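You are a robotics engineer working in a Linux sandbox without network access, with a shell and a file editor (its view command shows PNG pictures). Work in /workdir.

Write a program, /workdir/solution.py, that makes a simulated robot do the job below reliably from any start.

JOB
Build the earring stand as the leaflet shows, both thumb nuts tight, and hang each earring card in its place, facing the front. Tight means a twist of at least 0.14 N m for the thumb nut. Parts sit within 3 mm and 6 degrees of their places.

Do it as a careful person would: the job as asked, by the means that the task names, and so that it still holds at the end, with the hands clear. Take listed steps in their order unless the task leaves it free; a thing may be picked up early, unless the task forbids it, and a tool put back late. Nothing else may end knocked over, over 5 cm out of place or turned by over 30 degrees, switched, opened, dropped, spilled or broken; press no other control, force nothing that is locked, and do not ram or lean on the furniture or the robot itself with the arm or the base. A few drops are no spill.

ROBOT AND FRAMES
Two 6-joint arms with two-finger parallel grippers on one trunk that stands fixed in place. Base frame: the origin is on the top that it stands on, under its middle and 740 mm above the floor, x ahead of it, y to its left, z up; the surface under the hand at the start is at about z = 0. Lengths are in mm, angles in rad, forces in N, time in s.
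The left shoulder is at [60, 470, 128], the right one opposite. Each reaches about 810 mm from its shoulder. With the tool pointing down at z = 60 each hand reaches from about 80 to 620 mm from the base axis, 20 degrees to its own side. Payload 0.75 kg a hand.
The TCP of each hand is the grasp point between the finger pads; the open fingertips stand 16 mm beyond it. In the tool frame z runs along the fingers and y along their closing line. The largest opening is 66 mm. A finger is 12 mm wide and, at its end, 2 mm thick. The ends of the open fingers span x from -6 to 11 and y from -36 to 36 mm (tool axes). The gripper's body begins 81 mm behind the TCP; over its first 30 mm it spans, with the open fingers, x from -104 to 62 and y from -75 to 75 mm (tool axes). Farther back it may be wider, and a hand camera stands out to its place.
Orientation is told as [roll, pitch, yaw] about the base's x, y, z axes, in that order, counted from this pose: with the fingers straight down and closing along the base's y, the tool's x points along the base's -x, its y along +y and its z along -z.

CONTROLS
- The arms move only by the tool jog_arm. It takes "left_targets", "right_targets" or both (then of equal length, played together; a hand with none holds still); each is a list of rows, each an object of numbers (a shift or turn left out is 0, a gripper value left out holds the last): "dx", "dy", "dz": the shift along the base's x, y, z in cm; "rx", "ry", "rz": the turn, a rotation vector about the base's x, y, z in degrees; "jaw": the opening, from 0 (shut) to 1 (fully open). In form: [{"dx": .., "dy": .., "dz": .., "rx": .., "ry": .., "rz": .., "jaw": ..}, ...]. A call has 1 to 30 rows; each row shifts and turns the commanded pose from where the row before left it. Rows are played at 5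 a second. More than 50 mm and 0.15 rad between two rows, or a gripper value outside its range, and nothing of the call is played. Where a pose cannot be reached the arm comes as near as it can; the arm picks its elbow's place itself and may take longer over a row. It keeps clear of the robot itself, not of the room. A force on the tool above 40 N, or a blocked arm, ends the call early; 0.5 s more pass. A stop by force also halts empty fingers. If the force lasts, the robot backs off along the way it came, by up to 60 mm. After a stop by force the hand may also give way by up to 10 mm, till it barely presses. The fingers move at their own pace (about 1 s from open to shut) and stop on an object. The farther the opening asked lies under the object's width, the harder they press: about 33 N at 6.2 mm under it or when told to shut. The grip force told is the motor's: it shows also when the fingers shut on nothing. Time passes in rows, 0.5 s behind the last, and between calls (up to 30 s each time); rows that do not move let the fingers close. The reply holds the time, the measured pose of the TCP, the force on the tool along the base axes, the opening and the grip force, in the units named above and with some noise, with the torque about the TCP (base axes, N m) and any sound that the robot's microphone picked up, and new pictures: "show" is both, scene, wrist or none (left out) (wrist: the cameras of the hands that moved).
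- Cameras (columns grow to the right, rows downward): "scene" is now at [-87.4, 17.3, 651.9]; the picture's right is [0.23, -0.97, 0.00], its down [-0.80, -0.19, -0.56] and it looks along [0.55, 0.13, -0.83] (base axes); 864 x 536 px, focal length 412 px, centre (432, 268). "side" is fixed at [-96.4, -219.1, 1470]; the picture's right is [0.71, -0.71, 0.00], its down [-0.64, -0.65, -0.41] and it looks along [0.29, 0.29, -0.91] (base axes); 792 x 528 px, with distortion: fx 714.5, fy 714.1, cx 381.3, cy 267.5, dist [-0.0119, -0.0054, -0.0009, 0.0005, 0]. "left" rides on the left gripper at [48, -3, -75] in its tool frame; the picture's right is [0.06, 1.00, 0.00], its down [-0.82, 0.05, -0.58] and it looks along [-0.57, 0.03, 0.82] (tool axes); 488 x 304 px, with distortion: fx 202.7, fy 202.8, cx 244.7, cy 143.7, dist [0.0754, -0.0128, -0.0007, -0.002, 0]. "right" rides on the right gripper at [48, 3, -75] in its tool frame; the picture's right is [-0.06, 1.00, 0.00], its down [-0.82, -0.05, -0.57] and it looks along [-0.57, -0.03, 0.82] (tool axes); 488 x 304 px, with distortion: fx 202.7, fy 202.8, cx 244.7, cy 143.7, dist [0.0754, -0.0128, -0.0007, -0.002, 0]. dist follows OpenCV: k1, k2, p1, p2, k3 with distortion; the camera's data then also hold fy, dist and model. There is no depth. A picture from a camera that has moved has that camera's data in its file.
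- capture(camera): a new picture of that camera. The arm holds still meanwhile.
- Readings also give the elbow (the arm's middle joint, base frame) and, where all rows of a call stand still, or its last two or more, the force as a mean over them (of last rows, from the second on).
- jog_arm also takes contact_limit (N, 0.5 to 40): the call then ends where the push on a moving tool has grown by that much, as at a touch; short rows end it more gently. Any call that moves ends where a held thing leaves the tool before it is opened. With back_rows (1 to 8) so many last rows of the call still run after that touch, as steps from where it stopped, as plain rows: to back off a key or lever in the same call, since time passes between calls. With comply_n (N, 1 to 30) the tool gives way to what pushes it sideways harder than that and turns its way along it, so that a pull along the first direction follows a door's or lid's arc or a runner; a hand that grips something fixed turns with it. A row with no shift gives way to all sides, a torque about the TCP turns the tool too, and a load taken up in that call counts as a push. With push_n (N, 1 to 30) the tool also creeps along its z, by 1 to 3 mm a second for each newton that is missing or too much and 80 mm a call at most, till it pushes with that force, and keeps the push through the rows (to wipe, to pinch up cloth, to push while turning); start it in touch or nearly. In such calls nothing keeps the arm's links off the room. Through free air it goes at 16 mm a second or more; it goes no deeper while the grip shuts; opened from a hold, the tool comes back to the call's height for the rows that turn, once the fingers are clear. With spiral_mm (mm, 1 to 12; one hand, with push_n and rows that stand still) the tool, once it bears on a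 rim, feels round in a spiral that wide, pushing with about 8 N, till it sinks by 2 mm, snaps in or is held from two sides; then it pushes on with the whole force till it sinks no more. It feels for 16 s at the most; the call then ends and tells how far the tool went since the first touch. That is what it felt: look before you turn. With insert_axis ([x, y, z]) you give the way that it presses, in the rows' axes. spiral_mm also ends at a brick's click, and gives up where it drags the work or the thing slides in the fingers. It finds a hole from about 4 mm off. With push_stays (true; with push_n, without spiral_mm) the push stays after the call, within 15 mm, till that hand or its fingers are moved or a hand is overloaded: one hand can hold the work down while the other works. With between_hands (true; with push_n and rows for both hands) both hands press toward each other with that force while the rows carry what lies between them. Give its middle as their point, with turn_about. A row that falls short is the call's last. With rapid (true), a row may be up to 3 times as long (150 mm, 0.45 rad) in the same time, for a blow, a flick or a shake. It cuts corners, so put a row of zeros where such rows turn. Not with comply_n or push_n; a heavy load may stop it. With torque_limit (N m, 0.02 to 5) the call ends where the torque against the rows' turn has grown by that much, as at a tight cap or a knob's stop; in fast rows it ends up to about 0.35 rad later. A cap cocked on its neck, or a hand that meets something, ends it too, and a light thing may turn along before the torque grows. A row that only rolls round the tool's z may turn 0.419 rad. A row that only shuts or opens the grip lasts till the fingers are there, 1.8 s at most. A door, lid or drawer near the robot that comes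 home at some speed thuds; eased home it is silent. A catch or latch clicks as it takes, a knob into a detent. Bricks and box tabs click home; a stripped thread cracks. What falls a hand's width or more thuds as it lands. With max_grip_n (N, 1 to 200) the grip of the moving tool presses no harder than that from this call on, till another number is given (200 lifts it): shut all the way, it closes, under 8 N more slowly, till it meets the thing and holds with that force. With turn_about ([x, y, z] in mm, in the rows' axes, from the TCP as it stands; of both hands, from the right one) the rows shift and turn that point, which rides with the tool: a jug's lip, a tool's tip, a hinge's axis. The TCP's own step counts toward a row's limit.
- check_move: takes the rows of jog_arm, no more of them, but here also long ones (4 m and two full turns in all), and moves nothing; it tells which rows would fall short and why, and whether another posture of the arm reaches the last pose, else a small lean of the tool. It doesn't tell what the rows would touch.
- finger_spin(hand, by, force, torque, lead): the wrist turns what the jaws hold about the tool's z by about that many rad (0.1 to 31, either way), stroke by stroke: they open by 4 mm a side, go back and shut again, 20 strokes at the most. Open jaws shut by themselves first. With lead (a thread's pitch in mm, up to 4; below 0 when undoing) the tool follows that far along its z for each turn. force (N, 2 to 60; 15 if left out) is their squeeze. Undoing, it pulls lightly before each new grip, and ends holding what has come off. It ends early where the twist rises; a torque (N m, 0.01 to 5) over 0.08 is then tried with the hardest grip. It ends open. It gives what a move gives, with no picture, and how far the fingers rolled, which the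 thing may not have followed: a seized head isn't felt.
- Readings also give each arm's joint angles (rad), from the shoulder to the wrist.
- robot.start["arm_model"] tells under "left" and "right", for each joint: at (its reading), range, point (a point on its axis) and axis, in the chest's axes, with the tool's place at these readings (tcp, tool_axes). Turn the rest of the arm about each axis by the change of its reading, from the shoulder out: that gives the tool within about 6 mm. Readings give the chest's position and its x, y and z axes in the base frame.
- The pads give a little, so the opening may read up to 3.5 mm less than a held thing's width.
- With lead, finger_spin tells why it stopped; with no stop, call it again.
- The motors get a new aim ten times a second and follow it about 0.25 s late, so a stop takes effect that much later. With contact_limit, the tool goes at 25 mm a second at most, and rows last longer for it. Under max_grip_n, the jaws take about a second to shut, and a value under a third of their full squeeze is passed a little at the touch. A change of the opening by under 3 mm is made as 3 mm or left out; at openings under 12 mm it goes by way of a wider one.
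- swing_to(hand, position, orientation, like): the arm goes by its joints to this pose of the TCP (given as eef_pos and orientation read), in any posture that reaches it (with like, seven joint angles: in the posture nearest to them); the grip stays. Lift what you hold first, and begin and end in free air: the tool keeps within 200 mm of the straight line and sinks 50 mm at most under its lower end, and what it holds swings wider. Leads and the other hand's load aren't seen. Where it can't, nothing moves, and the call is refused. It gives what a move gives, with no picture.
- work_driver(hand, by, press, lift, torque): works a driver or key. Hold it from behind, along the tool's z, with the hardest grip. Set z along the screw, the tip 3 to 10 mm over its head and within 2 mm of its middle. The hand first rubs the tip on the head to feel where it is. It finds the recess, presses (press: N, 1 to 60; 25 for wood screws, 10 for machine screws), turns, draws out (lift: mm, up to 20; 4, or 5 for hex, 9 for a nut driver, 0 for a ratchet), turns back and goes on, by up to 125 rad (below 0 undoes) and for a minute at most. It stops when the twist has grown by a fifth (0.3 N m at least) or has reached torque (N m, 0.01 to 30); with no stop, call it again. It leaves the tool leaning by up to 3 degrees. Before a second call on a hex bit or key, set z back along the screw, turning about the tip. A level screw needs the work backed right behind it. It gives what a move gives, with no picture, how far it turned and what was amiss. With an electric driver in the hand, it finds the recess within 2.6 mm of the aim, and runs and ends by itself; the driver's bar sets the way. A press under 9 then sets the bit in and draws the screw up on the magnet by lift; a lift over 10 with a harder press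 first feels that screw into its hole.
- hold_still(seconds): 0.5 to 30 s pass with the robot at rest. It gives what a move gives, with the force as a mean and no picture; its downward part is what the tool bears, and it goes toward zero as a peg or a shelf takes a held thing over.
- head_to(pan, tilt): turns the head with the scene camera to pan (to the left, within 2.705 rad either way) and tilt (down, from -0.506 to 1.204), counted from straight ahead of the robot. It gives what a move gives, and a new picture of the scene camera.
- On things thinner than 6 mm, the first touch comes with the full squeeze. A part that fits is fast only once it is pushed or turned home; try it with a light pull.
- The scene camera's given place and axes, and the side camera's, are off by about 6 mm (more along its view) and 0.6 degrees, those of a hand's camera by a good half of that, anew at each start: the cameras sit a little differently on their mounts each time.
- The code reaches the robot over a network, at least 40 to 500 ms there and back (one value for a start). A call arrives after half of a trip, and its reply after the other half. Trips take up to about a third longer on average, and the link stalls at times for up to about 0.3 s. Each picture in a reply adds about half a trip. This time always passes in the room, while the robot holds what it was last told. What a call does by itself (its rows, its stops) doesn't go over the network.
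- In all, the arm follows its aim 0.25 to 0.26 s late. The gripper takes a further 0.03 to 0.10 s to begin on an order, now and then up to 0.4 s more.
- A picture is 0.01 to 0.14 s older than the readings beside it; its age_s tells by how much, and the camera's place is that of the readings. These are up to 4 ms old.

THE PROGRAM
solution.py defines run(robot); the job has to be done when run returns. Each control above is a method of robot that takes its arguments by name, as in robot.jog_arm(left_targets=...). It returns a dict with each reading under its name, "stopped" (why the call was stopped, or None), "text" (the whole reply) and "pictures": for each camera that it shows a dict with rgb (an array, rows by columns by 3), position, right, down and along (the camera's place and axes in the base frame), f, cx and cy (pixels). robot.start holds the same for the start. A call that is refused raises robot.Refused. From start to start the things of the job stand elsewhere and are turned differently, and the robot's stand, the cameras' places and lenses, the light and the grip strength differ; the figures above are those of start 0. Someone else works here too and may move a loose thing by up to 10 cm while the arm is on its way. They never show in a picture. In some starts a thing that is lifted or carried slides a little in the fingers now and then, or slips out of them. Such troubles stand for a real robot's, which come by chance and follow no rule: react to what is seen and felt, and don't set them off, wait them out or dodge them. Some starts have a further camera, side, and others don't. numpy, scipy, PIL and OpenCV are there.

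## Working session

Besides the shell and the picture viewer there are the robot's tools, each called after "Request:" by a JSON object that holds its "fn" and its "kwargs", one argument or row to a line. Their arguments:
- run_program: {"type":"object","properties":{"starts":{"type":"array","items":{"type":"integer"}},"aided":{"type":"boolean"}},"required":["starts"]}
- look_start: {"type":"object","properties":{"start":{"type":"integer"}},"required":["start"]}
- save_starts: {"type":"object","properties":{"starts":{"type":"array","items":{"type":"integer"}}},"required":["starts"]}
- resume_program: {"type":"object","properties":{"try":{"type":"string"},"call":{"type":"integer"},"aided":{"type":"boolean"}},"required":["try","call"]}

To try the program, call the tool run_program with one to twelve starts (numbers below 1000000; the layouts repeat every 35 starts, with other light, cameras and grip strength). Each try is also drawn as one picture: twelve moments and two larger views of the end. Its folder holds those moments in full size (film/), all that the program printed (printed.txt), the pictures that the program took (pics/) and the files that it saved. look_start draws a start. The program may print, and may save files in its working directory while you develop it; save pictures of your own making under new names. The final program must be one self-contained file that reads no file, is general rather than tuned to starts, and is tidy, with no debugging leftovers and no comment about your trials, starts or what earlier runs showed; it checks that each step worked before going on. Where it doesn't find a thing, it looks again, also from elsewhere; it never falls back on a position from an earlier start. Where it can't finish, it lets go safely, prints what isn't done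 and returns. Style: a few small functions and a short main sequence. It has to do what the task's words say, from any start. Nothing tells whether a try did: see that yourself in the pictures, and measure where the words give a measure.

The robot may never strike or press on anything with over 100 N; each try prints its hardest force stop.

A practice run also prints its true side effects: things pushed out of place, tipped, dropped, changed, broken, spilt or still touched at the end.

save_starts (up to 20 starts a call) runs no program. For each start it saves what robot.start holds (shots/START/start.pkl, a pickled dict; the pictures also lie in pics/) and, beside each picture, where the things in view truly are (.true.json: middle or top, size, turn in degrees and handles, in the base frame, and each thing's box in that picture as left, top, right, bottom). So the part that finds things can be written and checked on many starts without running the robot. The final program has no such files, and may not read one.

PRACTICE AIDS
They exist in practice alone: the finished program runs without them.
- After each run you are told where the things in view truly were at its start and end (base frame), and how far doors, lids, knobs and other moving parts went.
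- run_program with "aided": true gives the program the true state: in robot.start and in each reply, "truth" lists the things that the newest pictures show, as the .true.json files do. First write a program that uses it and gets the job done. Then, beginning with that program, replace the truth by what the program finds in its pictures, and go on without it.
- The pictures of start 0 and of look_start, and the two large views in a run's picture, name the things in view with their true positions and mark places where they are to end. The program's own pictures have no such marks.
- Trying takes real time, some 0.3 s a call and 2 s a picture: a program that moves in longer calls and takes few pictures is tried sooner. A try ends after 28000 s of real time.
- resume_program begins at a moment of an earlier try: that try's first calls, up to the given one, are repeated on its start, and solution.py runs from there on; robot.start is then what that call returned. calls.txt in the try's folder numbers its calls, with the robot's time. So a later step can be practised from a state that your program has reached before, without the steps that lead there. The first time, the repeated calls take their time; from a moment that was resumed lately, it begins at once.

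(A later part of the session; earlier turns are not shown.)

```bash
cd /workdir && cat src/d_arm.py src/e_world.py src/f_cell.py
```

```text
# ---------------------------------------------------------------- the arm

DOWN = np.diag([-1., 1, -1, 1])
CAMERA = pose((48, -3, -75)) @ from_vec(np.r_[0, 0, 0, np.radians([-28.06, -26.44, 83.61])])
TIP = pose((-4, 0, -15.3))  # from between the fingertips to the TCP
JOINTS = [0, 1, 3, 4, 5, 6]
BANDS = np.radians([0.2, 0.5, 0.4, 0.1, 0.12, 0.25])  # how far each joint stops short of its aim


class Trouble(Exception):
    """A step did not work."""


class Arm:
    """Moves an arm along paths of joint angles. It learns how far the joints sag and lag, and aims ahead by that."""

    def __init__(self, robot, hand):
        self.robot, self.hand = robot, hand
        model = robot.start["arm_model"][hand]
        chest = np.array(robot.start["chest position"])
        self.zero, self.range = np.array(model["at"])[JOINTS], np.array(model["range"])[JOINTS]
        self.axes, self.points = unit(np.array(model["axis"])[JOINTS]), np.array(model["point"])[JOINTS] + chest
        self.home = pose(model["tcp"] + chest)
        self.home[:3, :3] = Rotation.from_matrix(np.array(model["tool_axes"]).T).as_matrix()
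        self.shoulder = self.points[1]
        self.read(robot.start)
        self.lag = np.r_[np.zeros(6), np.radians([1, 0.5]), BANDS]
        self.doubt = np.diag(np.r_[np.zeros(6), np.radians([0.4, 0.3]), BANDS / 3] ** 2)
        self.restart()

    def chain(self, q):
        """The tool's pose at these joint angles, and how it shifts and turns with each of them."""
        r, t, axes, points = np.eye(3), np.zeros(3), [], []
        for axis, point, angle in zip(self.axes, self.points, q - self.zero):
            axes.append(r @ axis)
            points.append(r @ point + t)
            turn = cv2.Rodrigues(axis * angle)[0]
            r, t = r @ turn, t + r @ (point - turn @ point)
        m = np.eye(4)
        m[:3, :3], m[:3, 3] = r @ self.home[:3, :3], r @ self.home[:3, 3] + t
        return m, np.c_[np.cross(axes, m[:3, 3] - np.array(points)), axes].T

    def bearing(self, point):
        return np.arctan2(*(point - self.shoulder)[1::-1])

    def posture(self, tool, q=None):
        """The joint angles for a pose: those nearest to q, or else with the elbow up."""
        if q is None:
            swing = self.bearing(tool[:3, 3])
            q = np.array([swing, 0.3, 1.3, 0, 1.5, swing - turn_about_z(tool @ DOWN)])
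            q[[0, 5]] *= self.axes[0, 2]
        for _ in range(14):
            m, jacobian = self.chain(q)
            step = np.linalg.solve(jacobian, difference(tool, m))
            q = q + step * min(1, 0.5 / max(abs(step).max(), 1e-9))
            if abs(step).max() < 2e-3:
                return np.r_[q[:5], wrap(q[5])]
        raise Trouble("a pose is out of the arm's reach")

    def read(self, reply):
        self.reply, self.width = reply, reply[self.hand + "_grip_width"]
        tool = pose(reply[self.hand + "_eef_pos"], np.degrees(reply[self.hand + "_orientation"])) @ DOWN
        self.q = np.array(reply[self.hand + "_joint angles"])[JOINTS]
        if self.q[2] > 0.3:  # a stretched arm's pose tells little about its joints
            with suppress(Trouble):
                self.q = self.posture(tool, self.q)

    def paced(self, waypoints, speed):
        """Joint angles, row by row, that lead through the waypoints, easing in and out."""
        waypoints = np.array([self.goal, *waypoints])
        places = np.array([self.chain(q)[0][:3, 3] for q in waypoints])
        lengths, turns = norm(np.diff(places, axis=0), axis=1), abs(np.diff(waypoints, axis=0)).max(1)
        times = np.r_[0, np.cumsum(np.maximum(lengths / speed, turns / 0.125) + 1e-6)]
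        count = int(np.ceil(times[-1] + min(times[-1], 2)))
        pace = np.minimum(np.minimum(np.arange(count) + 1, count - np.arange(count)), 3)
        return np.array([np.interp(np.cumsum(pace) / pace.sum() * times[-1], times, j) for j in waypoints.T]).T

    def lags(self, q):
        """What each figure of the lag adds to the joints' aim: an offset of the command, sag and friction."""
        tool, jacobian = self.chain(q)
        axes, sag = np.eye(6), np.zeros((6, 2))
        axes[3:, 3:], sag[1, 0], sag[2, 1] = tool[:3, :3], jacobian[2, 1] / 500, jacobian[2, 2] / 300
        return np.c_[np.linalg.solve(jacobian, axes), sag, np.diag(self.way)]

    def restart(self):
        """At first, and after a stop, the arm is aimed about where it is."""
        self.goal, self.way, self.missed = self.q, np.zeros(6), np.zeros(6)
        self.lag[:6], self.doubt[:6], self.doubt[:, :6] = 0, 0, 0
        self.doubt[:6, :6] = spread(2.5, 0.7)
        self.command = self.chain(self.q + self.lags(self.q) @ self.lag)[0]

    def rows(self, path, nudge=0):
        """The rows that take the arm's goal along a path."""
        rows = []
        for q in path:
            moving = abs(q - self.goal) > 8e-4
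            self.goal, self.way = np.where(moving, q, self.goal), np.where(moving, np.sign(q - self.goal), self.way)
            before, self.command = self.command, self.chain(self.goal + self.lags(self.goal) @ self.lag + nudge)[0]
            step = difference(self.command, before)
            parts = int(max(norm(step[:3]) / 49, norm(step[3:]) / 0.148)) + 1
            rows += [row(step / parts) for _ in range(parts)]
        return rows

    def roll(self, angle, rate):
        """The rows that turn the last joint alone to this angle, by rate degrees each."""
        turn = self.chain(self.goal + self.lags(self.goal)[:, 6:] @ self.lag[6:])[1][3:, 5] * (angle - self.goal[5])
        self.command[:3, :3] = Rotation.from_rotvec(turn).as_matrix() @ self.command[:3, :3]
        self.goal, count = np.r_[self.goal[:5], angle], int(norm(turn) / np.radians(rate)) + 1
        return [row(np.r_[0, 0, 0, turn / count]) for _ in range(count)]

    def relax(self):
        """The rows that leave the arm resting where it is, pulling in no direction."""
        self.goal, self.way = self.q, np.zeros(6)
        return self.rows([self.q])

    def send(self, rows, **options):
        """Plays rows; tells whether they ran to their end."""
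        rows = rows + [{}]
        for k in range(0, len(rows), 30):
            self.read(self.robot.jog_arm(**{self.hand + "_targets": rows[k:k + 30]}, **options))
            if self.reply["stopped"] or "out of reach" in self.reply["text"]:
                self.restart()
                return False
        return True

    def follow(self, path, jaw=None, pressing=False, nudge=0):
        """Plays a path. When pressing, the aim stays beyond where the tool has come to rest."""
        start, rows = self.q, self.rows(path, nudge) or [{}]
        if jaw is not None:
            rows[len(rows) // 2].update(opening(jaw))
        if not self.send(rows):
            raise Trouble("a move was cut short: " + (self.reply["stopped"] or "out of reach"))
        if not pressing:
            self.missed, h = wrap(self.goal - self.q), self.lags(self.goal)
            noise = np.where(abs(self.q - start) > 0.01, 0.0035, 0.01) + np.maximum(abs(self.missed) - 0.02, 0)
            gain = self.doubt @ h.T @ inv(h @ self.doubt @ h.T + np.diag(noise ** 2))
            self.lag, self.doubt = self.lag + gain @ (self.missed + nudge), self.doubt - gain @ h @ self.doubt
            self.doubt[:6, :6] += spread(0.15, 0.03)
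            self.goal = self.q

    def swing(self, tool, like):
        """Goes by the joints to a pose, in a posture like the given one."""
        turns = Rotation.from_matrix((tool @ DOWN)[:3, :3]).as_euler("xyz")
        self.read(self.robot.swing_to(hand=self.hand, position=tool[:3, 3].tolist(), orientation=turns.tolist(),
                                      like=np.insert(self.posture(tool, like), 2, 0).tolist()))
        self.restart()

    def grip(self, width, force=200):
        self.send([opening(width)], max_grip_n=force)

    def twist(self):
        """The torque against a clockwise turn of the fingers."""
        return -self.chain(self.q)[0][:3, 2] @ self.reply[self.hand + "_torque"]


def row(step):
    return dict(zip(("dx", "dy", "dz", "rx", "ry", "rz"), np.r_[step[:3] / 10, np.degrees(step[3:])].tolist()))


def opening(width):
    return {"jaw": min(width / 66, 1.)}


def difference(a, b):
    """The shift and the turn, along the base's axes, that take pose b to pose a."""
    return np.r_[a[:3, 3] - b[:3, 3], Rotation.from_matrix(a[:3, :3] @ b[:3, :3].T).as_rotvec()]


def turn_about_z(m):
    return np.arctan2(m[1, 0], m[0, 0])


def upright(m):
    return pose(m[:3, 3], (0, 0, np.degrees(turn_about_z(m))))


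def tilt(m):
    """By how many degrees a pose's z axis leans."""
    return np.degrees(np.arccos(np.clip(m[2, 2], -1, 1)))


def wrap(angle):
    return (angle + np.pi) % (2 * np.pi) - np.pi


def hand_at(tips, yaw=0, pitch=0, roll=0):
    """The tool's pose with the fingertips at a point, pointing down; at yaw 0 its camera is on the -x side."""
    return pose(tips, (roll, pitch, yaw)) @ DOWN @ TIP


def raised(m, height):
    return pose((0, 0, height)) @ m


# ---------------------------------------------------------------- where things are

class World:
    """A Kalman filter over the errors of the arm's readings, the hand camera's mount and the places of
    the frames that hold the parts. Every fit in a hand picture refines all of them."""

    OFFSET, FLEX, SHIFT, MOUNT, PLAY = slice(0, 6), slice(6, 8), slice(8, 11), slice(11, 17), slice(17, 26)
    FLAT = ("stand", "rack", "tray")  # these lie on the table; the right hand and a stray part may be turned any way
    FRAMES = {name: slice(26 + 6 * k, 32 + 6 * k) for k, name in enumerate(FLAT + ("vise", "stray"))}
    PLAY_SIZE = np.r_[np.radians([0.1, 0.1, 0.15, 0.4, 0.3, 0.2]), 0.5, 0.5, 0.7]

    def __init__(self, arm):
        self.arm, self.x, self.seen_at, self.origins = arm, np.zeros(56), arm.q, {}
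        self.cov = np.diag(np.r_[np.radians([1.5, 1.5, 2, 2, 3, 3, 0.5, 0.5]), [2] * 3, [3] * 3,
                                 np.radians([0.5] * 3), self.PLAY_SIZE, [0] * 30] ** 2)

    def put(self, name, m, mm, deg):
        s = self.FRAMES[name]
        self.origins[name] = raised(upright(m), -m[2, 3]) if name in self.FLAT else m
        self.x[s], self.cov[s], self.cov[:, s] = 0, 0, 0
        self.loosen(name, mm, deg)

    def loosen(self, name, mm, deg):
        s = self.FRAMES[name]
        self.cov[s, s] += spread((mm, mm, 0), (0, 0, deg)) if name in self.FLAT else spread(mm, deg)

    def error(self, q, x):
        flex = np.r_[0, x[self.FLEX] * (np.sin(q[1]), np.sin(q[1] + q[2]) - 1), 0, 0, 0]
        return x[self.OFFSET] + x[self.PLAY][:6] + flex

    def shift(self, x):
        return pose(x[self.SHIFT] + x[self.PLAY][6:])

    def tool_at(self, q, x=None):
        x = self.x if x is None else x
        return self.shift(x) @ self.arm.chain(q + self.error(q, x))[0]

    def joints(self, tool):
        """What the joints read when the tool truly is at this pose."""
        q = self.arm.posture(inv(self.shift(self.x)) @ tool)
        q -= self.error(q - self.error(q, self.x), self.x)
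        if q[2] < 0.36 or (q[:5] < self.arm.range[:5, 0]).any() or (q[:5] > self.arm.range[:5, 1] - 0.02).any():
            raise Trouble("a pose is out of the arm's reach")
        return np.r_[q[:5], wrap(q[5])]

    def where(self, name="tool", x=None):
        x = self.x if x is None else x
        if name == "table":
            return np.eye(4)
        if name in self.FRAMES:
            return self.origins[name] @ from_vec(x[self.FRAMES[name]])
        tool = self.tool_at(self.arm.q, x)
        return tool if name == "tool" else tool @ from_vec(x[self.MOUNT]) @ CAMERA

    def seen(self, name, x=None):
        return inv(self.where("camera", x)) @ self.where(name, x)

    def forget_play(self):
        keep = np.ones(len(self.x))
        keep[self.PLAY] = 0.97 * np.exp(-abs(self.arm.q - self.seen_at).max() / 0.4)
        self.x, self.cov, self.seen_at = self.x * keep, self.cov * np.outer(keep, keep), self.arm.q
        self.cov[self.PLAY, self.PLAY] += np.diag((1 - keep[self.PLAY] ** 2) * self.PLAY_SIZE ** 2)

    def doubt(self, name):
        guess = self.seen(name)
        h = np.array([to_vec(inv(guess) @ self.seen(name, self.x + d)) for d in np.eye(len(self.x)) * 1e-5]).T * 1e5
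        return guess, h, h @ self.cov @ h.T + spread(0.1, 0.04)

    def observe(self, view, name, shape, others, least):
        guess, h, cov = self.doubt(name)
        fit = Fit(view, shape, guess, cov, others)
        if fit.share >= least:
            gain = self.cov @ h.T @ inv(cov)
            self.x = self.x + gain @ to_vec(inv(guess) @ fit.pose)
            self.cov = self.cov - gain @ (cov - fit.cov) @ gain.T
        return fit.share


# ---------------------------------------------------------------- the hand among the parts

class Part:
    """A thing with its pose in a frame: the stand, the rack, the tray, the table or the tool.
    Only the firm ones, which can neither slide nor lean, serve to find that frame.
    Its seat is the pose in its home frame that it has to get to; its slot is where it stood at first."""

    def __init__(self, name, shape, frame, at=np.eye(4)):
        self.name, self.shape, self.frame, self.at, self.firm = name, shape, frame, at, name not in CARDS
        self.home, self.seat, self.slot = "stand", None, at
        self.taken_from, self.sought_at, self.askew, self.made_way = None, None, False, []


class Relief:
    """The height of (shape, pose) pairs as seen from above, on a grid."""

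    CORNER, STEP, SIZE = np.array([-100, -400]), 2, np.array([430, 630])

    def __init__(self, bodies):
        height = np.zeros(self.SIZE, np.float32)
        for shape, m in bodies:
            for corners, normal, _ in shape.faces:
                corners, n = place(m, corners), m[:3, :3] @ normal
                grid = (corners[:, :2] - self.CORNER) / self.STEP
                (i0, j0), (i1, j1) = np.clip([grid.min(0), grid.max(0) + 2], 0, self.SIZE).astype(int)
                if n[2] > 0.03 and i1 > i0 and j1 > j0:
                    inside = np.zeros((i1 - i0, j1 - j0), np.uint8)
                    cv2.fillPoly(inside, [np.rint((grid - (i0, j0))[:, ::-1] * 16).astype(np.int32)], 1, shift=4)
                    i, j = np.ogrid[i0:i1, j0:j1]
                    z = corners[0, 2] - ((i - grid[0, 0]) * n[0] + (j - grid[0, 1]) * n[1]) * self.STEP / n[2]
                    np.maximum(height[i, j], np.minimum(z, corners[:, 2].max()) * inside, out=height[i0:i1, j0:j1])
        self.maps = {0: height}

    def under(self, points, margin=0):
        """The greatest height within the margin of each point."""
        if margin not in self.maps:
            disc = cv2.getStructuringElement(cv2.MORPH_ELLIPSE, (margin // self.STEP * 2 + 1,) * 2)
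            self.maps[margin] = cv2.dilate(self.maps[0], disc)
        grid = np.clip(np.rint((points[..., :2] - self.CORNER) / self.STEP), 0, self.SIZE - 1).astype(int)
        return self.maps[margin][grid[..., 0], grid[..., 1]]

    def lift(self, points, margin=0):
        """How far the points must rise to be above everything within the margin."""
        return (self.under(points, margin) - points[..., 2]).max(-1)


class Cell:
    """The left arm, which does the work, its camera, the right arm and all the parts."""

    def __init__(self, robot):
        self.robot, self.arm, self.right = robot, Arm(robot, "left"), Arm(robot, "right")
        self.world, self.parts, self.view, self.tray_trail = World(self.arm), [], None, []

    def add(self, *part):
        self.parts.append(Part(*part))
        return self.parts[-1]

    def named(self, name):
        return [part for part in self.parts if part.name == name]

    def where(self, part):
        return self.world.where(part.frame) @ part.at

    def middle(self, part):
        return place(self.where(part), part.shape.middle)

    def within(self, part, frame):
        return inv(self.world.where(frame)) @ self.where(part)

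    def hand_over(self, part, frame):
        part.at, part.frame = self.within(part, frame), frame

    def bodies(self, parts):
        frames = {frame: self.world.seen(frame) for frame in {part.frame for part in parts}}
        return [(fingers(self.arm.width), self.world.seen("tool"))] + [(p.shape, frames[p.frame] @ p.at) for p in parts]

    def look(self, *frames):
        """Takes a hand picture and refines the places of these frames."""
        self.view = View(self.robot.capture(camera="left")["pictures"]["left"])
        self.world.forget_play()
        for frame in frames:
            self.observe(frame)

    def picture(self):
        """The last hand picture, with the camera's place as it is now known."""
        self.view.pose = self.world.where("camera")
        return self.view

    def observe(self, frame, slack=0, least=0.45):
        """Refines a frame's place from the last picture, seeking also farther off; tells how well it was seen."""
        world, before, results = self.world, (self.world.x, self.world.cov), []
        if frame == "tool":
            return world.observe(self.picture(), frame, fingers(self.arm.width, RUBBER), [], least)
        firm = [part for part in self.parts if part.frame == frame and (part.firm or frame == "stray")]
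        shape = sum((part.shape.at(part.at) for part in firm), Shape())
        others = self.bodies([part for part in self.parts if part not in firm])
        for mm, toll in ((slack, 0), (4, 0.03), (10, 0.06)):
            world.x, world.cov = (array.copy() for array in before)
            world.loosen(frame, mm, mm * 0.4)
            share = world.observe(self.picture(), frame, shape, others, least + toll)
            results.append((share - toll, world.x, world.cov))
        share, world.x, world.cov = max(results, key=mark_of)
        return share

    def track(self, frame):
        """Takes a hand picture in which this frame has to be found."""
        self.look()
        if self.observe(frame, 1.5, 0.38) < 0.38:
            raise Trouble(f"the {frame} is not where it was")

    def seize(self, part, width, slack=1.5, force=200):
        """Shuts the fingers on a part that is this thick; if the right hand holds it, that lets go."""
        opened = self.arm.width
        self.arm.grip(0, force)
        if abs(self.arm.width - width) > slack:
            self.arm.grip(opened)
            raise Trouble(f"the {part.name} is not between the fingers")
        if self.right.width < 10:
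            self.right.grip(40)
        part.taken_from, part.askew = (part.frame, part.at), False
        self.hand_over(part, "tool")

    def rock_free(self, pivot, turn):
        """Lifts the held part out of a slot in which it can bind, rocking it about a pivot."""
        hand = inv(pivot) @ self.world.where()
        rocked = [raised(pivot @ pose(rpy=np.array(turn) * (-1) ** k) @ hand, 2 * k) for k in range(1, 9)]
        self.go(*rocked, speed=2, pressing=True)
        self.go(raised(pivot @ hand, 22), speed=6)

    def release(self, part, width, frame, at):
        self.arm.grip(width)
        part.frame, part.at = frame, at

    def locate(self, part, cov, least=0.45, guesses=()):
        """Refines a part's pose within its frame from the last picture; if it fits badly, further guesses are tried."""
        frame, others = self.world.seen(part.frame), self.bodies([p for p in self.parts if p is not part])
        best = Fit(self.picture(), part.shape, frame @ part.at, cov, others)
        for guess in guesses if best.share < 0.55 else ():
            fit = Fit(self.view, part.shape, frame @ guess, cov, others)
            best = fit if fit.share > max(best.share + 0.04, 0.48) else best
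        if best.share >= least:
            part.at = inv(frame) @ best.pose
        return best.share >= least

    def locate_held(self, part, least=0.4, swivel=21):
        """A held part can slide and swivel between the pads."""
        slips = [inv(TIP) @ pose((0, 0, out), (0, turn, 0)) @ TIP @ part.at
                 for turn in sorted(range(-swivel, swivel + 1, 7), key=abs) for out in (0, 5)[:1 + (abs(turn) < 25)]]
        return self.locate(part, moved(spread((2, 0.4, 2), (1, 2.5, 0.7)), inv(part.at) @ inv(TIP)), least, slips[1:])

    def straight(self, target, end):
        """Poses along the straight way from the arm's goal to a target with the joint angles end."""
        start, here = self.arm.goal, self.world.tool_at(self.arm.goal)[:3, 3]
        count = int(max(norm(target[:3, 3] - here) / 20, abs(end - start).max() / 0.2)) + 1
        poses = []
        for share in np.linspace(0, 1, count + 1):
            poses.append(self.world.tool_at(start + share * (end - start)))
            poses[-1][:3, 3] = here + share * (target[:3, 3] - here)
        return poses

    def leaning(self, tool):
        """The pose itself or, where it is out of reach, with the fingers leant outward; and its joint angles."""
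        tips = tool @ inv(TIP)
        axis = unit(np.cross(tips[:3, 3] - self.arm.shoulder, (0, 0, 1)))
        for lean in np.radians(np.arange(0, 40, 3)):
            leant = from_vec(np.r_[0, 0, 0, axis * lean]) @ tips
            leant[:3, 3] = tips[:3, 3]
            try:
                return leant @ TIP, self.world.joints(leant @ TIP)
            except Trouble:
                continue
        raise Trouble("a pose is out of the arm's reach")

    def play(self, poses, speed, **options):
        path = np.array([self.arm.goal] + [self.leaning(m)[1] for m in poses])
        path[:, 5] = np.clip(np.unwrap(path[:, 5]), *(self.arm.range[5] * 0.997))
        self.arm.follow(self.arm.paced(path[1:], speed), **options)

    def go(self, *targets, speed=15, **options):
        """Short straight moves through the targets."""
        poses = [self.world.tool_at(self.arm.goal)]
        for target in targets:
            start, step = poses[-1], to_vec(inv(poses[-1]) @ target)
            count = int(max(norm(step[:3]) / 20, norm(step[3:]) / 0.2)) + 1
            poses += [start @ from_vec(step * (k + 1) / count) for k in range(count)]
        self.play(poses[1:], speed, **options)

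    def settle(self, target, mm):
        """Goes to the target, and again until the tool rests within about mm of it."""
        nudge = 0
        for leeway in (1, 1, 1.3, 1.6, 2):
            self.go(target, nudge=nudge)
            if norm(difference(target, self.world.where())[:3] * (1, 1, 0.6)) < mm * leeway:
                return
            nudge = nudge + np.clip(0.4 * self.arm.missed, -0.003, 0.003)
        if self.world.where()[2, 3] > target[2, 3] + 8:
            raise Trouble("the hand is blocked")

    def relief(self, but=()):
        return Relief([(p.shape, self.where(p)) for p in self.parts if p.frame != "tool" and p not in but])

    def held(self):
        return [part for part in self.parts if part.frame == "tool"]

    def built(self):
        return [part for part in self.parts if part.frame == "stand" and part.name != "base"]

    def laden_hand(self, width):
        return np.concatenate([hand_points(width), *[place(part.at, part.shape.points) for part in self.held()]])

    def cleared(self, poses, width=0):
        """These poses, raised as far as the hand and its load need to be well above everything."""
        hand, relief = self.laden_hand(max(self.arm.width, width)), self.relief()
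        return [raised(m, max(relief.lift(place(m, hand), 26) + 18, 0)) for m in poses]

    def backed(self, tool, least, width):
        """The nearest pose behind this one from which the hand and its load can go straight up past the stand."""
        hand, relief = self.laden_hand(width), Relief([(part.shape, self.where(part)) for part in self.built()])
        poses = [tool @ pose((0, 0, -back)) for back in range(least, 170, 5)]
        return next((m for m in poses if relief.lift(place(m, hand), 2) < 4), poses[-1])

    def travel(self, target, jaw=None, **options):
        """Goes to the target over everything that stands in the way: straight up, across, straight down."""
        poses = self.straight(*self.leaning(target))
        need = np.array(self.cleared(poses, jaw or 0))[:, 2, 3]
        need = np.maximum(need, np.maximum(np.r_[need[1:], 0], np.r_[0, need[:-1]]))
        need = np.minimum(np.maximum.accumulate(need), np.maximum.accumulate(need[::-1])[::-1])
        up, down = ([raised(poses[k], z) for z in np.arange(0, need[k] - poses[k][2, 3], 25)] for k in (0, -1))
        across = [raised(m, z - m[2, 3]) for m, z in zip(poses, need)]
        self.play(up[1:] + across + down[::-1], 38, jaw=jaw, **options)

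    def awkwardness(self, tool, width, relief):
        """A mark for a pose: the lean that it needs, a wrist near its limit and a lack of room count against it."""
        try:
            leant, q = self.leaning(tool)
        except Trouble:
            return 100
        cramped = sum(weight * (relief.lift(points, margin) + margin / 2 > 0)
                      for points in (place(leant, fingers(width).points), place(leant, PALM.points))
                      for margin, weight in ((0, 4), (2, 2), (4, 1), (8, 1), (12, 1), (18, 1)))
        strained = 12 * max(0.65 - q[2], 0) + 40 * max(abs(q[5]) - 2.8, 0) + abs(q[5]) / 9
        at_body = sum(max(room - norm(place(leant, PALM.points)[:, :2] - post, axis=1).min(), 0)
                      for post, room in (((0, 0), 45), (self.arm.shoulder[:2], 88)))
        return np.degrees(norm(difference(leant, tool)[3:])) + 3 * cramped + strained + at_body

    def easiest(self, tools, width, marks=0, but=()):
        relief = self.relief(but)
        return tools[np.argmin(np.array([self.awkwardness(tool, width, relief) for tool in tools]) + marks)]

    def carrying(self, part, target):
        """The tool's pose that puts the held part at the target."""
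        return target @ inv(part.at)
```

```bash
cd /workdir && cat src/j_bars.py src/l_cards.py src/m_search.py
```

```text
# ---------------------------------------------------------------- the bars: three rails and the sign

HALF_TURN = pose(rpy=(0, 0, 180))


def inspect(cell, point, distance=170):
    """Looks at a point of the stand from the front."""
    views = [cell.world.where("stand") @ looking_at(point, distance, azimuth, elevation)
             for azimuth, elevation in ((90, 45), (110, 45), (70, 45), (90, 55), (90, 65))]
    cell.travel(cell.easiest(views, 66, [0, 1, 1, 2, 4]), jaw=66)
    cell.track("stand")


def bar_grip(cell, bar):
    """The easiest way to take a bar by its middle and seat it: its pose, the grip and its place, either way round."""
    relief = cell.relief([bar, *[part for part in cell.parts if part.frame == "rack" or part.name == "rail"]])
    height = 23 if bar.name == "sign" else 13 if cell.named("sign")[0].frame == "stand" else 8
    seat, ways = cell.world.where(bar.home) @ bar.seat, []
    for pitch in (0, -6, 6, -12, 12, -18, 18, -24, 24):
        grip = hand_at((0, 0, height), 180, pitch)
        taking = [(cell.awkwardness(cell.where(bar) @ m @ grip, 0, relief), m) for m in (np.eye(4), HALF_TURN)]
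        seating = [(max(cell.awkwardness(raised(seat @ m @ grip, z), 0, relief) for z in (0, 20)), m)
                   for m in (np.eye(4), HALF_TURN)]
        (a, turn), (b, way) = (min(marks, key=mark_of) for marks in (taking, seating))
        ways.append((a + b + abs(pitch) / 4, bar.at @ turn, grip, bar.seat @ way))
    return min(ways, key=mark_of)[1:]


def take_bar(cell, bar, grip):
    """Takes an upright bar by its middle, keeping a little off the sign in the rack."""
    def at(x, height):
        return cell.world.where(bar.frame) @ pose((1, 0, height)) @ bar.at @ pose((x, 0, 0)) @ grip

    cell.travel(at(55, 30), jaw=11)
    cell.track(bar.frame)
    leaning = [bar.at @ pose(rpy=(lean, 0, 0)) for lean in (-6, 6)]
    if not cell.locate(bar, spread((0.1 if bar.firm else 2, 0.4, 0.3), (2, 0.1, 0.2)), 0.4, leaning):
        raise Trouble(f"the {bar.name} is not where it was")
    cell.go(at(0, 30))
    cell.track(bar.frame)
    cell.settle(at(0, bar.shape.points[:, 2].max() / 2 + 7), 1.3)
    cell.settle(at(0, 0), 2)
    cell.seize(bar, 2.3)
    if bar.taken_from[0] == "stand":
        cell.rock_free(raised(cell.where(bar), 7), (3, 0, 0))
    else:
        cell.go(raised(cell.world.where(), 22))


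def seat_bar(cell, bar):
    """Sets the bar down beside its two notches and draws it across them until it has dropped in."""
    def at(*offset):
        return cell.carrying(bar, cell.world.where(bar.home) @ bar.seat @ pose(offset))

    def height():
        return (inv(bar.seat) @ cell.within(bar, bar.home))[2, 3]

    cell.travel(at(40, -4, 32))
    cell.track(bar.home)
    for _ in range(4):
        cell.go(at(0, -4, 26))
        cell.track(bar.home)
        for x in (0, -2.5, 2.5, -5, 5, 0):
            cell.settle(at(x, -4, 20), 1.2)
            cell.go(at(x, -4, 13), at(x + 3, -4, 11), at(x - 3, -4, 9), at(x, -4, 6), speed=2, pressing=True)
            if height() < 11.3:
                break
        beside, strokes = height(), ((-4, 0.5), (5, 1), (-5, 2), (5, 3), (-4, 4.5), (2, 6), (0, 10))
        cell.go(*[at(x, y, beside - down) for y, down in strokes], speed=2, pressing=True)
        if height() < max(beside - 5.5, 1.5):
            break
    else:
        raise Trouble(f"the {bar.name} does not go into its notches")
    cell.go(at(x, 0, height()), pressing=True)
    cell.release(bar, 14, bar.home, bar.seat)
    bar.firm = False
    cell.go(raised(cell.world.where(), 35))


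def bar_is_seated(cell, bar):
    """Whether a look, or else a second one, shows both ends of a bar down in their notches."""
    for distance in (170, 195):
        bar.at = bar.seat
        inspect(cell, place(bar.seat, (0, 0, 10)), distance)
        seen = cell.locate(bar, spread((1.5, 0.7, 4), (2, 2, 0.3)))
        if seen and place(inv(bar.seat) @ bar.at, [(SIDE_X, 0, 0), (-SIDE_X, 0, 0)])[:, 2].max() < 3:
            bar.at, bar.firm = bar.seat, bar.name == "rail"
            return True
    if not seen:
        raise Trouble(f"the {bar.name} is not on the stand")
    return False


def sign_is_upright(cell, sign):
    sign.at = sign.seat
    inspect(cell, place(sign.seat, (0, 0, 20)))
    return cell.locate(sign, moved(spread((1, 0.5, 0.5), (4, 0.3, 0.3)), pose((0, 0, 6)))) and tilt(sign.at) < 3.5


def straighten_sign(cell, sign):
    """The sign can stay leaning in its notches; a grip on its top sets it upright."""
    grips = [sign.seat @ hand_at((0, 0, 39), yaw, pitch) for yaw in (0, 180) for pitch in (0, -10, 10, -20, 20)]
    stand = cell.world.where("stand")
    grip = inv(stand) @ cell.easiest([stand @ grip for grip in grips], 20, [0, 1, 1, 2, 2] * 2, [sign])
    cell.travel(raised(stand @ grip, 20), jaw=20)
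    cell.track("stand")
    cell.settle(cell.world.where("stand") @ grip, 1)
    cell.arm.grip(0)
    cell.arm.grip(20)
    cell.go(raised(cell.world.where(), 20))
# ---------------------------------------------------------------- the cards

CARD_ROWS = [("pink", "black", "pink"), ("teal", "cream", "teal"), ("black", "cream", "black")]  # lowest rail first


def card_seat(column, row):
    y, z = NOTCHES[row]
    return pose((52 * (column - 1), y, TOP + z + 6))


def lean_at(m):
    """By how many degrees the hand leans at a card with this pose on the stand, to keep off the sign."""
    return 8 * m[0, 0] * (130 < m[2, 3] < 150)


def sway_at(m):
    """How far a card at this height can be carried forward or back when its bar tips; 0 if it is on no bar."""
    return 0 if not 70 < m[2, 3] < 215 else 2.4 if m[2, 3] < 170 else 5.5


def ends_match(view, shape, m, others):
    """How well a shape's two ends, which tell its place along its x axis, show at this pose (0 to 1)."""
    points, normal, contrast = view.edge_points(shape, m, view.draw([(shape, m), *others]), 2.)
    if len(points) < 8:
        return 0.
    strength, where = view.edge_strength(view.pixels(place(m, points)), normal, contrast, 3)
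    weights = unit(view.slopes(m, points, normal)[:, :3])[:, 0] ** 2 * [points[:, 0] < 0, points[:, 0] > 0]
    return np.mean(weights @ (strength * np.exp(-0.6 * where ** 2)).max(1) / np.maximum(weights.sum(1), 3))


def locate_card(cell, card, cov, reach, guesses=()):
    """Finds a card in the last picture, up to reach to either side of where it is thought to be, or of a guess.
    Its ends count extra, unless it is held: then too little of them shows."""
    view, frame, held = cell.picture(), cell.world.seen(card.frame), card.frame == "tool"
    others, found = cell.bodies([part for part in cell.parts if part is not card]), [(0.33 if held else 0.92, None)]
    for guess, x in product((card.at, *guesses), range(-reach, reach + 1, 3)):
        fit = Fit(view, card.shape, frame @ guess @ pose((x, 0, 0)), cov, others)
        aside = abs((inv(frame @ guess) @ fit.pose)[0, 3])
        extra = -aside / 80 if held else ends_match(view, card.shape, fit.pose, others) - aside / 150
        found.append((fit.share + extra, fit.pose))
    best = max(found, key=mark_of)[1]
    if best is not None:
        card.at = inv(frame) @ best
    return best is not None


def card_grip(cell, card):
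    """The easiest way to hold a card by its hook, both where it is and at its place."""
    relief, ways = cell.relief([part for part in cell.parts if part.name in CARDS]), []
    for yaw in (0, 180):
        for pitch in (0, -4, 4, -8, 8, -12, 12, -16, 16):
            grip = hand_at((0, 0, -4), yaw, pitch)
            mark = (cell.awkwardness(raised(cell.where(card) @ grip, 5), 26, relief)
                    + cell.awkwardness(cell.world.where("stand") @ card.seat @ grip, 14, relief))
            ways.append((mark + abs(pitch) / 4, grip))
    return min(ways, key=mark_of)[1]


def take_card(cell, card, grip):
    """Takes an upright card by its hook."""
    sway, lean = sway_at(cell.where(card)), pose(rpy=(lean_at(cell.within(card, "stand")), 0, 0))
    cell.travel(raised(cell.where(card) @ lean @ grip, 22), jaw=15 if sway else 26)
    cell.track(card.frame)
    doubt = moved(spread((3, max(sway / 2, 0.3), 0.4), (4, 0.3, 0.3)), pose((0, -3, 0 if sway else -44)))
    if not locate_card(cell, card, doubt, 18):
        raise Trouble(f"the {card.name} card is not where it was")
    target = upright(cell.where(card)) @ lean @ grip
    cell.settle(raised(target, 10), 1.5)
    cell.settle(target, 1.2)
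    cell.seize(card, 7.1, 0.75)
    card.at = inv(grip)
    cell.rock_free(cell.world.where() @ inv(TIP), (0, 0, 3))


def hang_card(cell, card):
    """Brings the card's back up to the rail, then lowers its hook over it."""
    lean = lean_at(card.seat)

    def at(height, back):
        target = card.seat @ pose((0, back - lean / 5, height), (lean, 0, 0))
        return cell.carrying(card, cell.world.where("stand") @ target)

    cell.travel(at(22, -15))
    for back in 0.5 + sway_at(card.seat) * np.array([0, 0.5, 1, 0]):
        cell.track("stand")
        locate_card(cell, card, spread((1.5, 0.4, 1.2), (0.7, 2, 0.7)), 9)
        cell.settle(at(15, -3), 1.2)
        cell.go(at(13, back), at(1, back), speed=4, pressing=True)
        if cell.within(card, "stand")[2, 3] < card.seat[2, 3] + 6:
            break
        cell.go(at(15, 0), at(22, -15))
    else:
        raise Trouble(f"the {card.name} card does not go onto its rail")
    cell.release(card, 13, "stand", card.seat)
    cell.go(cell.world.where() @ pose((0, 0, -24)), speed=8)


def set_card_back(cell, card, depth):
    """Pushes a card's hook back against the rail with shut fingers; else its weight tips the rail forward."""
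    def at(back, up=0):
        return cell.world.where("stand") @ card.seat @ pose((0, back - 7, up - 3)) @ hand

    ways = [pose(rpy=(8, 0, 0)) @ hand_at((0, 0, 0), yaw, pitch) for yaw in (0, 180) for pitch in (0, -8, 8)]
    relief = cell.relief([part for part in cell.parts if part.name in CARDS])
    in_front = cell.world.where("stand") @ card.seat @ pose((0, -10, 0))
    hand = min(ways, key=lambda way: cell.awkwardness(in_front @ way, 0, relief))
    cell.travel(at(-7, 25), jaw=0)
    cell.track("stand")
    cell.settle(at(-6), 1.5)
    cell.go(at(depth), speed=3, pressing=True)
    cell.go(at(-7), at(-9, 25), speed=8)


def card_is_hung(cell, card, aside=2):
    """Whether the last picture shows the card in its place, be the rail upright or tipped forward."""
    sway = sway_at(card.seat)
    tipped = card.seat @ pose((0, -sway, 0), (7, 0, 0))
    seen = locate_card(cell, card, spread((2.5, 0.3 * sway, 1), (4, 0.5, 0.5)), 15, [tipped])
    return seen and (abs((inv(card.seat) @ card.at)[:3, 3]) < (aside, sway + 1.6, 2.5)).all()


def stray_cards(cell, cards):
    """The cards of a row that are out of place, also at a second and closer look."""
    inspect(cell, place(cards[1].seat, (0, 0, -15)))
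    amiss = []
    for card in [card for card in cards if not card_is_hung(cell, card)]:
        inspect(cell, place(card.seat, (0, 0, -15)), 145)
        if not card_is_hung(cell, card):
            amiss.append(card)
    return amiss
# ---------------------------------------------------------------- finding a part that has fallen

TINTS = np.array([[1, 1, 1], [-1, 1, 0], [0, -1, 1]]).T / (1.2, 0.07, 0.07)  # log colour to brightness and two tints
HALF_TURNS = [np.diag([*signs, 1.]) for signs in ((1, 1, 1), (1, -1, -1), (-1, 1, -1), (-1, -1, 1))]


def directed_edges(level):
    """For eight directions, how sharply an image steps at each pixel; soft grain and shade count for little."""
    y, x = np.mgrid[-6:7, -6:7]
    maps = []
    for turn in np.arange(8) * np.pi / 8:
        across, along = x * np.cos(turn) + y * np.sin(turn), y * np.cos(turn) - x * np.sin(turn)
        kernels = [across * np.exp(-0.5 * (across / width) ** 2 - along ** 2 / 10) for width in (0.8, 1.7)]
        sharp, soft = (cv2.filter2D(level.astype(np.float32), -1, k / (k * across).sum()) for k in kernels)
        maps.append(np.sqrt(np.maximum((sharp * (sharp - soft)).mean(2), 0)))
    return np.array(maps)


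class Sight:
    """A picture as evidence for a missing part: its colour, and edges that the known bodies do not explain."""

    def __init__(self, view, bodies, colour):
        self.view, self.bodies, self.to_view = view, bodies, inv(view.pose).astype(np.float32)
        face, body, planes, colours = view.draw(bodies)
        self.near = (planes[face] * view.rays(np.indices(view.size).T)).sum(-1).astype(np.float32)
        hidden = np.array([shape.faces[0][2] in (MASK, PAPER) for shape, _ in bodies] + [False])[body[face]]
        free = cv2.erode((view.valid & ~hidden).astype(np.uint8), np.ones((9, 9))) > 0
        seen, expected = np.log(view.light), colours[face]
        found = directed_edges(seen)
        faint = 0.006 + 2 * np.median(found.max(0)[free])
        found = found ** 2 / (found ** 2 + faint ** 2) * (found / (found.max(0) + 1e-6)) ** 3
        drawn = directed_edges(np.random.default_rng(0).random((len(planes), 6))[face])
        drawn = (drawn > 0.03) & (drawn > 0.5 * drawn.max(0))
        new = [free & (cv2.dilate(edges.astype(np.uint8), np.ones((3, 3))) == 0) for edges in drawn]
        seen = seen - np.median((seen - expected)[free], 0)
        misfit = [norm((seen - c) @ TINTS, axis=-1) for c in (expected, np.log(np.array(colour) * 0.85 + 18))]
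        tint = (np.minimum(cv2.erode(misfit[0], np.ones((3, 3))), 3.5) - np.minimum(misfit[1], 4)) / 3
        inside = (0.6 * np.clip(tint, -0.5, 1) - 0.3 * (found.max(0) - 0.15)) * free
        self.maps = {}
        for blur in (4, 2, 1):
            maps = [cv2.dilate(edges * ok, np.ones((blur // 2 * 2 + 1,) * 2)) for edges, ok in zip(found, new)]
            maps = [m - (cv2.blur(m, (25, 25)) + 0.08) * ok for m, ok in zip(maps, new)]
            self.maps[blur] = np.array([cv2.GaussianBlur(m, (0, 0), blur * 0.6) for m in [*maps, inside]], np.float32)

    def evidence(self, points, directions, blur):
        """How well points (x, y, z along the last axis but one) go with edges in these directions, or with a face."""
        x, y, z = np.moveaxis(self.to_view[:3, :3] @ points + self.to_view[:3, 3:], -2, 0)
        dx, dy, dz = np.moveaxis(self.to_view[:3, :3] @ directions, -2, 0)
        near = 1 / np.maximum(z, NEAR)
        x, y = x * near, y * near
        kind = np.rint(np.arctan2(dx - x * dz, y * dz - dy) * np.float32(8 / np.pi)).astype(np.int32) & 7
        u, v = (np.clip(a * np.float32(f) + np.float32(c + 0.5), 0, n - 1).astype(np.int32)
                for a, f, c, n in zip((x, y), self.view.focal, self.view.centre, self.view.size))
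        return self.maps[blur][np.where(directions.any(-2), kind, 8), v, u] * (self.near[v, u] < near * 1.02)


class Probes:
    """Points on a shape's sharp edges, with their directions and the faces beside them, and points within its faces."""

    def __init__(self, shape, count):
        e = np.array([edge for edge in shape.edges if edge[2] @ edge[3] < 0.87])
        lengths = np.cumsum(norm(e[:, 1] - e[:, 0], axis=1))
        at = np.interp((np.arange(count) + 0.5) / count * lengths[-1], np.r_[0, lengths], np.arange(len(e) + 1))
        e = e[at.astype(int)]
        points = e[:, 0] + (at % 1)[:, None] * (e[:, 1] - e[:, 0])
        inner = points.mean(0) + (points[::3] - points.mean(0)) * np.resize([0.85, 0.6, 0.75, 0.4], (len(e[::3]), 1))
        self.points, self.directions, *self.normals = (
            np.r_[a, b].T.astype(np.float32) for a, b in
            ((points, inner), (unit(e[:, 1] - e[:, 0]), 0 * inner), (e[:, 2], 0 * inner + 1), (e[:, 3], 0 * inner - 1)))

    def facing(self, eyes):
        return np.any([eyes @ n > (n * self.points).sum(0) for n in self.normals], 0)

    def marks(self, poses, sights, blur):
        turns, shifts = poses[:, :3, :3], poses[:, :3, 3:]
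        points, directions = turns @ self.points + shifts, turns @ self.directions
        return sum(sight.evidence(points, directions, blur)
                   * self.facing(((sight.view.pose[:3, 3:] - shifts) * turns).sum(1).astype(np.float32))
                   for sight in sights).mean(1)


def many(turns, shifts):
    poses = np.tile(np.eye(4, dtype=np.float32), (len(shifts), 1, 1))
    poses[:, :3, :3], poses[:, :3, 3] = turns.as_matrix(), shifts
    return poses


def random_turns(size, count, rng):
    """Ways in which a thing of this size may lie, lean or stand; lying is the most likely."""
    faces = Rotation.from_euler("xy", [(0, 90), (90, 0), (0, 0), (0, -90), (-90, 0), (180, 0)], degrees=True)
    lying = faces[rng.choice(6, count, p=np.tile(size ** -0.7, 2) / 2 / (size ** -0.7).sum())]
    tilts = rng.normal(size=(count, 3)) * rng.choice([0.03, 0.15, 0.45], (count, 1))
    return Rotation.from_rotvec(tilts) * Rotation.from_euler("z", rng.uniform(0, 2 * np.pi, (count, 1))) * lying


def rough_poses(sights, probes, turns, relief, centre, reach, step=4):
    """For each turn, the best place on a grid round the centre that is not in mid-air."""
    rim, span = int(norm(probes.points, axis=0).max() / step) + 2, 2 * reach // step
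    tops = np.clip(relief.under(centre[:2] - reach + step * np.indices((span, span)).T, rim * step), 52, 200)
    in_air = np.arange(0, tops.max() + 1, step)[:, None, None] > tops
    levels = len(in_air)
    size, corner = (2 * rim + levels, span + 2 * rim, span + 2 * rim), np.r_[centre[:2] - reach - rim * step, 0]
    grid = (np.indices(size).reshape(3, -1)[::-1] * step + corner[:, None]).astype(np.float32)
    kinds = np.array([pose(rpy=(0, up, turn))[:3, 0] for up, count in ((0, 8), (40, 4), (-40, 4), (90, 1))
                      for turn in np.arange(count) * 180 / count] + [np.zeros(3)], np.float32)
    volumes = np.array([(200 / len(sights) * sum(sight.evidence(grid, kind[:, None], 4) for sight in sights))
                        .astype(np.int16).reshape(size) for kind in kinds])
    shifts = []
    for turn in turns.as_matrix():
        cells = np.rint(turn @ probes.points / step).astype(int)
        kind = np.where(probes.directions.any(0), abs(kinds @ turn @ probes.directions).argmax(0), -1)
        offset, total = np.array([rim, rim, -cells[2].min()]), in_air * np.int16(-9999)
        for k, x, y, z in np.c_[kind, cells.T + offset][probes.facing(turn[2] * 300)]:
            total += volumes[k, z:z + levels, y:y + span, x:x + span]
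        shifts.append(corner + step * (np.unravel_index(total.argmax(), total.shape)[::-1] + offset))
    return many(turns, shifts)


def likely_poses(shape, sights, reliefs, centre, reach, count=4000):
    """The poses of a shape that go best with the sights and rest on something."""
    rng, middle, size = np.random.default_rng(len(sights)), pose(shape.middle), np.ptp(shape.points, axis=0)
    few, more = (Probes(shape.at(inv(middle)), number) for number in (60, 180))
    levers = np.hypot(np.roll(size, 1), np.roll(size, 2)) / 2

    def marks(poses, probes, blur):
        points = np.moveaxis(poses[:, :3, :3] @ few.points + poses[:, :3, 3:], 1, 2)
        amiss = np.maximum(reliefs[0].lift(points) - 14, 0) + np.maximum(-reliefs[1].lift(points, 4) - 3, 0)
        batches = np.array_split(poses, len(poses) // 500 + 1)
        return np.concatenate([probes.marks(batch, sights, blur) for batch in batches]) - amiss / 50

    poses = rough_poses(sights, few, random_turns(size, count, rng), reliefs[1], centre, reach)
    poses = poses[np.argsort(-marks(poses, few, 4))]
    for keep, probes, blur, rounds in ((300, few, 4, 3), (100, few, 2, 6), (8, more, 2, 5), (12, more, 1, 14)):
        coarse = np.c_[poses[:, :3, 3] / 12, poses[:, :3, :2].reshape(-1, 6) * 2]
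        poses = poses[np.sort(np.unique(np.rint(coarse), axis=0, return_index=True)[1])[:keep]]
        if keep == 8:
            poses = (poses[:, None] @ np.float32(HALF_TURNS)).reshape(-1, 4, 4)
        for _ in range(rounds):
            steps = rng.normal(size=(len(poses), 50, 6)) * rng.choice([0.3, 1, 2.5], (len(poses), 50, 1)) * blur
            steps = (steps * rng.choice([0, 1], steps.shape) * (np.arange(50) > 0)[:, None]).reshape(-1, 6)
            changes = many(Rotation.from_rotvec(steps[:, 3:] / levers), steps[:, :3] * (size / 100 + 0.6))
            tries = np.repeat(poses, 50, 0) @ changes
            found = marks(tries, probes, blur).reshape(-1, 50)
            poses = tries[np.arange(len(poses)) * 50 + found.argmax(1)]
        poses = poses[np.argsort(-found.max(1))]
    return list(poses[:10] @ inv(middle))


def sights_of(cell, part, point, distance, count):
    """Looks at a point from as many sides as the hand can get to, from farther off where it lacks room."""
    relief, tools, sights = cell.relief(), [], []
    for azimuth in np.arange(count) * 360 / count + distance:
        for farther in (0, 50, 100):
            ways = [looking_at(point, distance + farther, azimuth + aside, up, 24)
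                    for up in (58, 68) for aside in (0, -20, 20)]
            marks = np.array([cell.awkwardness(way, 66, relief) for way in ways]) + (0, 1, 1, 2, 3, 3)
            if marks.min() < 20:
                tools.append(ways[marks.argmin()])
                break
    for tool in sorted(tools, key=lambda tool: cell.leaning(tool)[1][5]):
        with suppress(Trouble):
            cell.travel(tool, jaw=66)
        cell.look(*World.FLAT)
        others = cell.bodies([other for other in cell.parts if other is not part])
        sights.append(Sight(cell.picture(), others, part.shape.faces[0][2]))
    return sights


def refined(shape, m, sights):
    """Fits a shape to the sights one after the other; tells how well its edges and colours match, and its pose."""
    cov, scores, weights = spread(3, 4), [0], [10]
    for sight in sights:
        fit = Fit(sight.view, shape, inv(sight.view.pose) @ m, cov, sight.bodies)
        if fit.share > 0.35:
            m, cov = sight.view.pose @ fit.pose, fit.cov + spread(1.2, 0.7)
        scores.append(fit.share + likeness(sight.view, shape, fit.pose, sight.bodies))
        weights.append(fit.count)
    return np.average(scores, weights=weights), m


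def look_closely(cell, part, sights):
    """Finds a part's exact pose from near by, also if it lies the other way round; tells how well it fits."""
    middle, size = pose(part.shape.middle), norm(np.ptp(part.shape.points, axis=0))
    near = sights_of(cell, part, cell.middle(part), 150 + size / 3, 5)
    guesses = [cell.where(part) @ middle @ turn @ inv(middle) for turn in HALF_TURNS]
    if sights:
        guesses += likely_poses(part.shape, sights + near, supports(cell, part), cell.middle(part), 24, 12000)
    score, m = max((refined(part.shape, m, near) for m in guesses), key=mark_of)
    cell.world.put("stray", m, 2, 2)
    part.frame, part.at = "stray", np.eye(4)
    sights += near
    return score


def supports(cell, part):
    """The reliefs that a part cannot lie under, and that it may rest on."""
    loose = [other for other in cell.parts if other.name not in ("base", "rack", "tray")]
    return [cell.relief(loose), cell.relief([part])]


def search(cell, part):
    """Finds a part that is not where it should be: round where it was lost, then round the other things."""
    sights, home, best = [], cell.where(part), (0.75, None)
    part.shape = WHOLE_NUT if part.name == "nut" else part.shape
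    for centre in (part.sought_at, part.sought_at, *[cell.world.where(frame)[:3, 3] for frame in World.FLAT]):
        part.frame, part.at = "table", home
        sights += sights_of(cell, part, np.r_[centre[:2], 20], 300 + len(sights), 6)
        guesses = [home, *likely_poses(part.shape, sights, supports(cell, part), centre, 180)]
        part.at = max((refined(part.shape, m, sights) for m in guesses), key=mark_of)[1]
        best = max(best, (look_closely(cell, part, sights), cell.where(part)), key=mark_of)
        if best[0] > 0.9:
            break
    if best[1] is None:
        raise Trouble(f"the {part.name} is not to be found")
    cell.world.put("stray", best[1], 2, 2)
    part.sought_at = None
```

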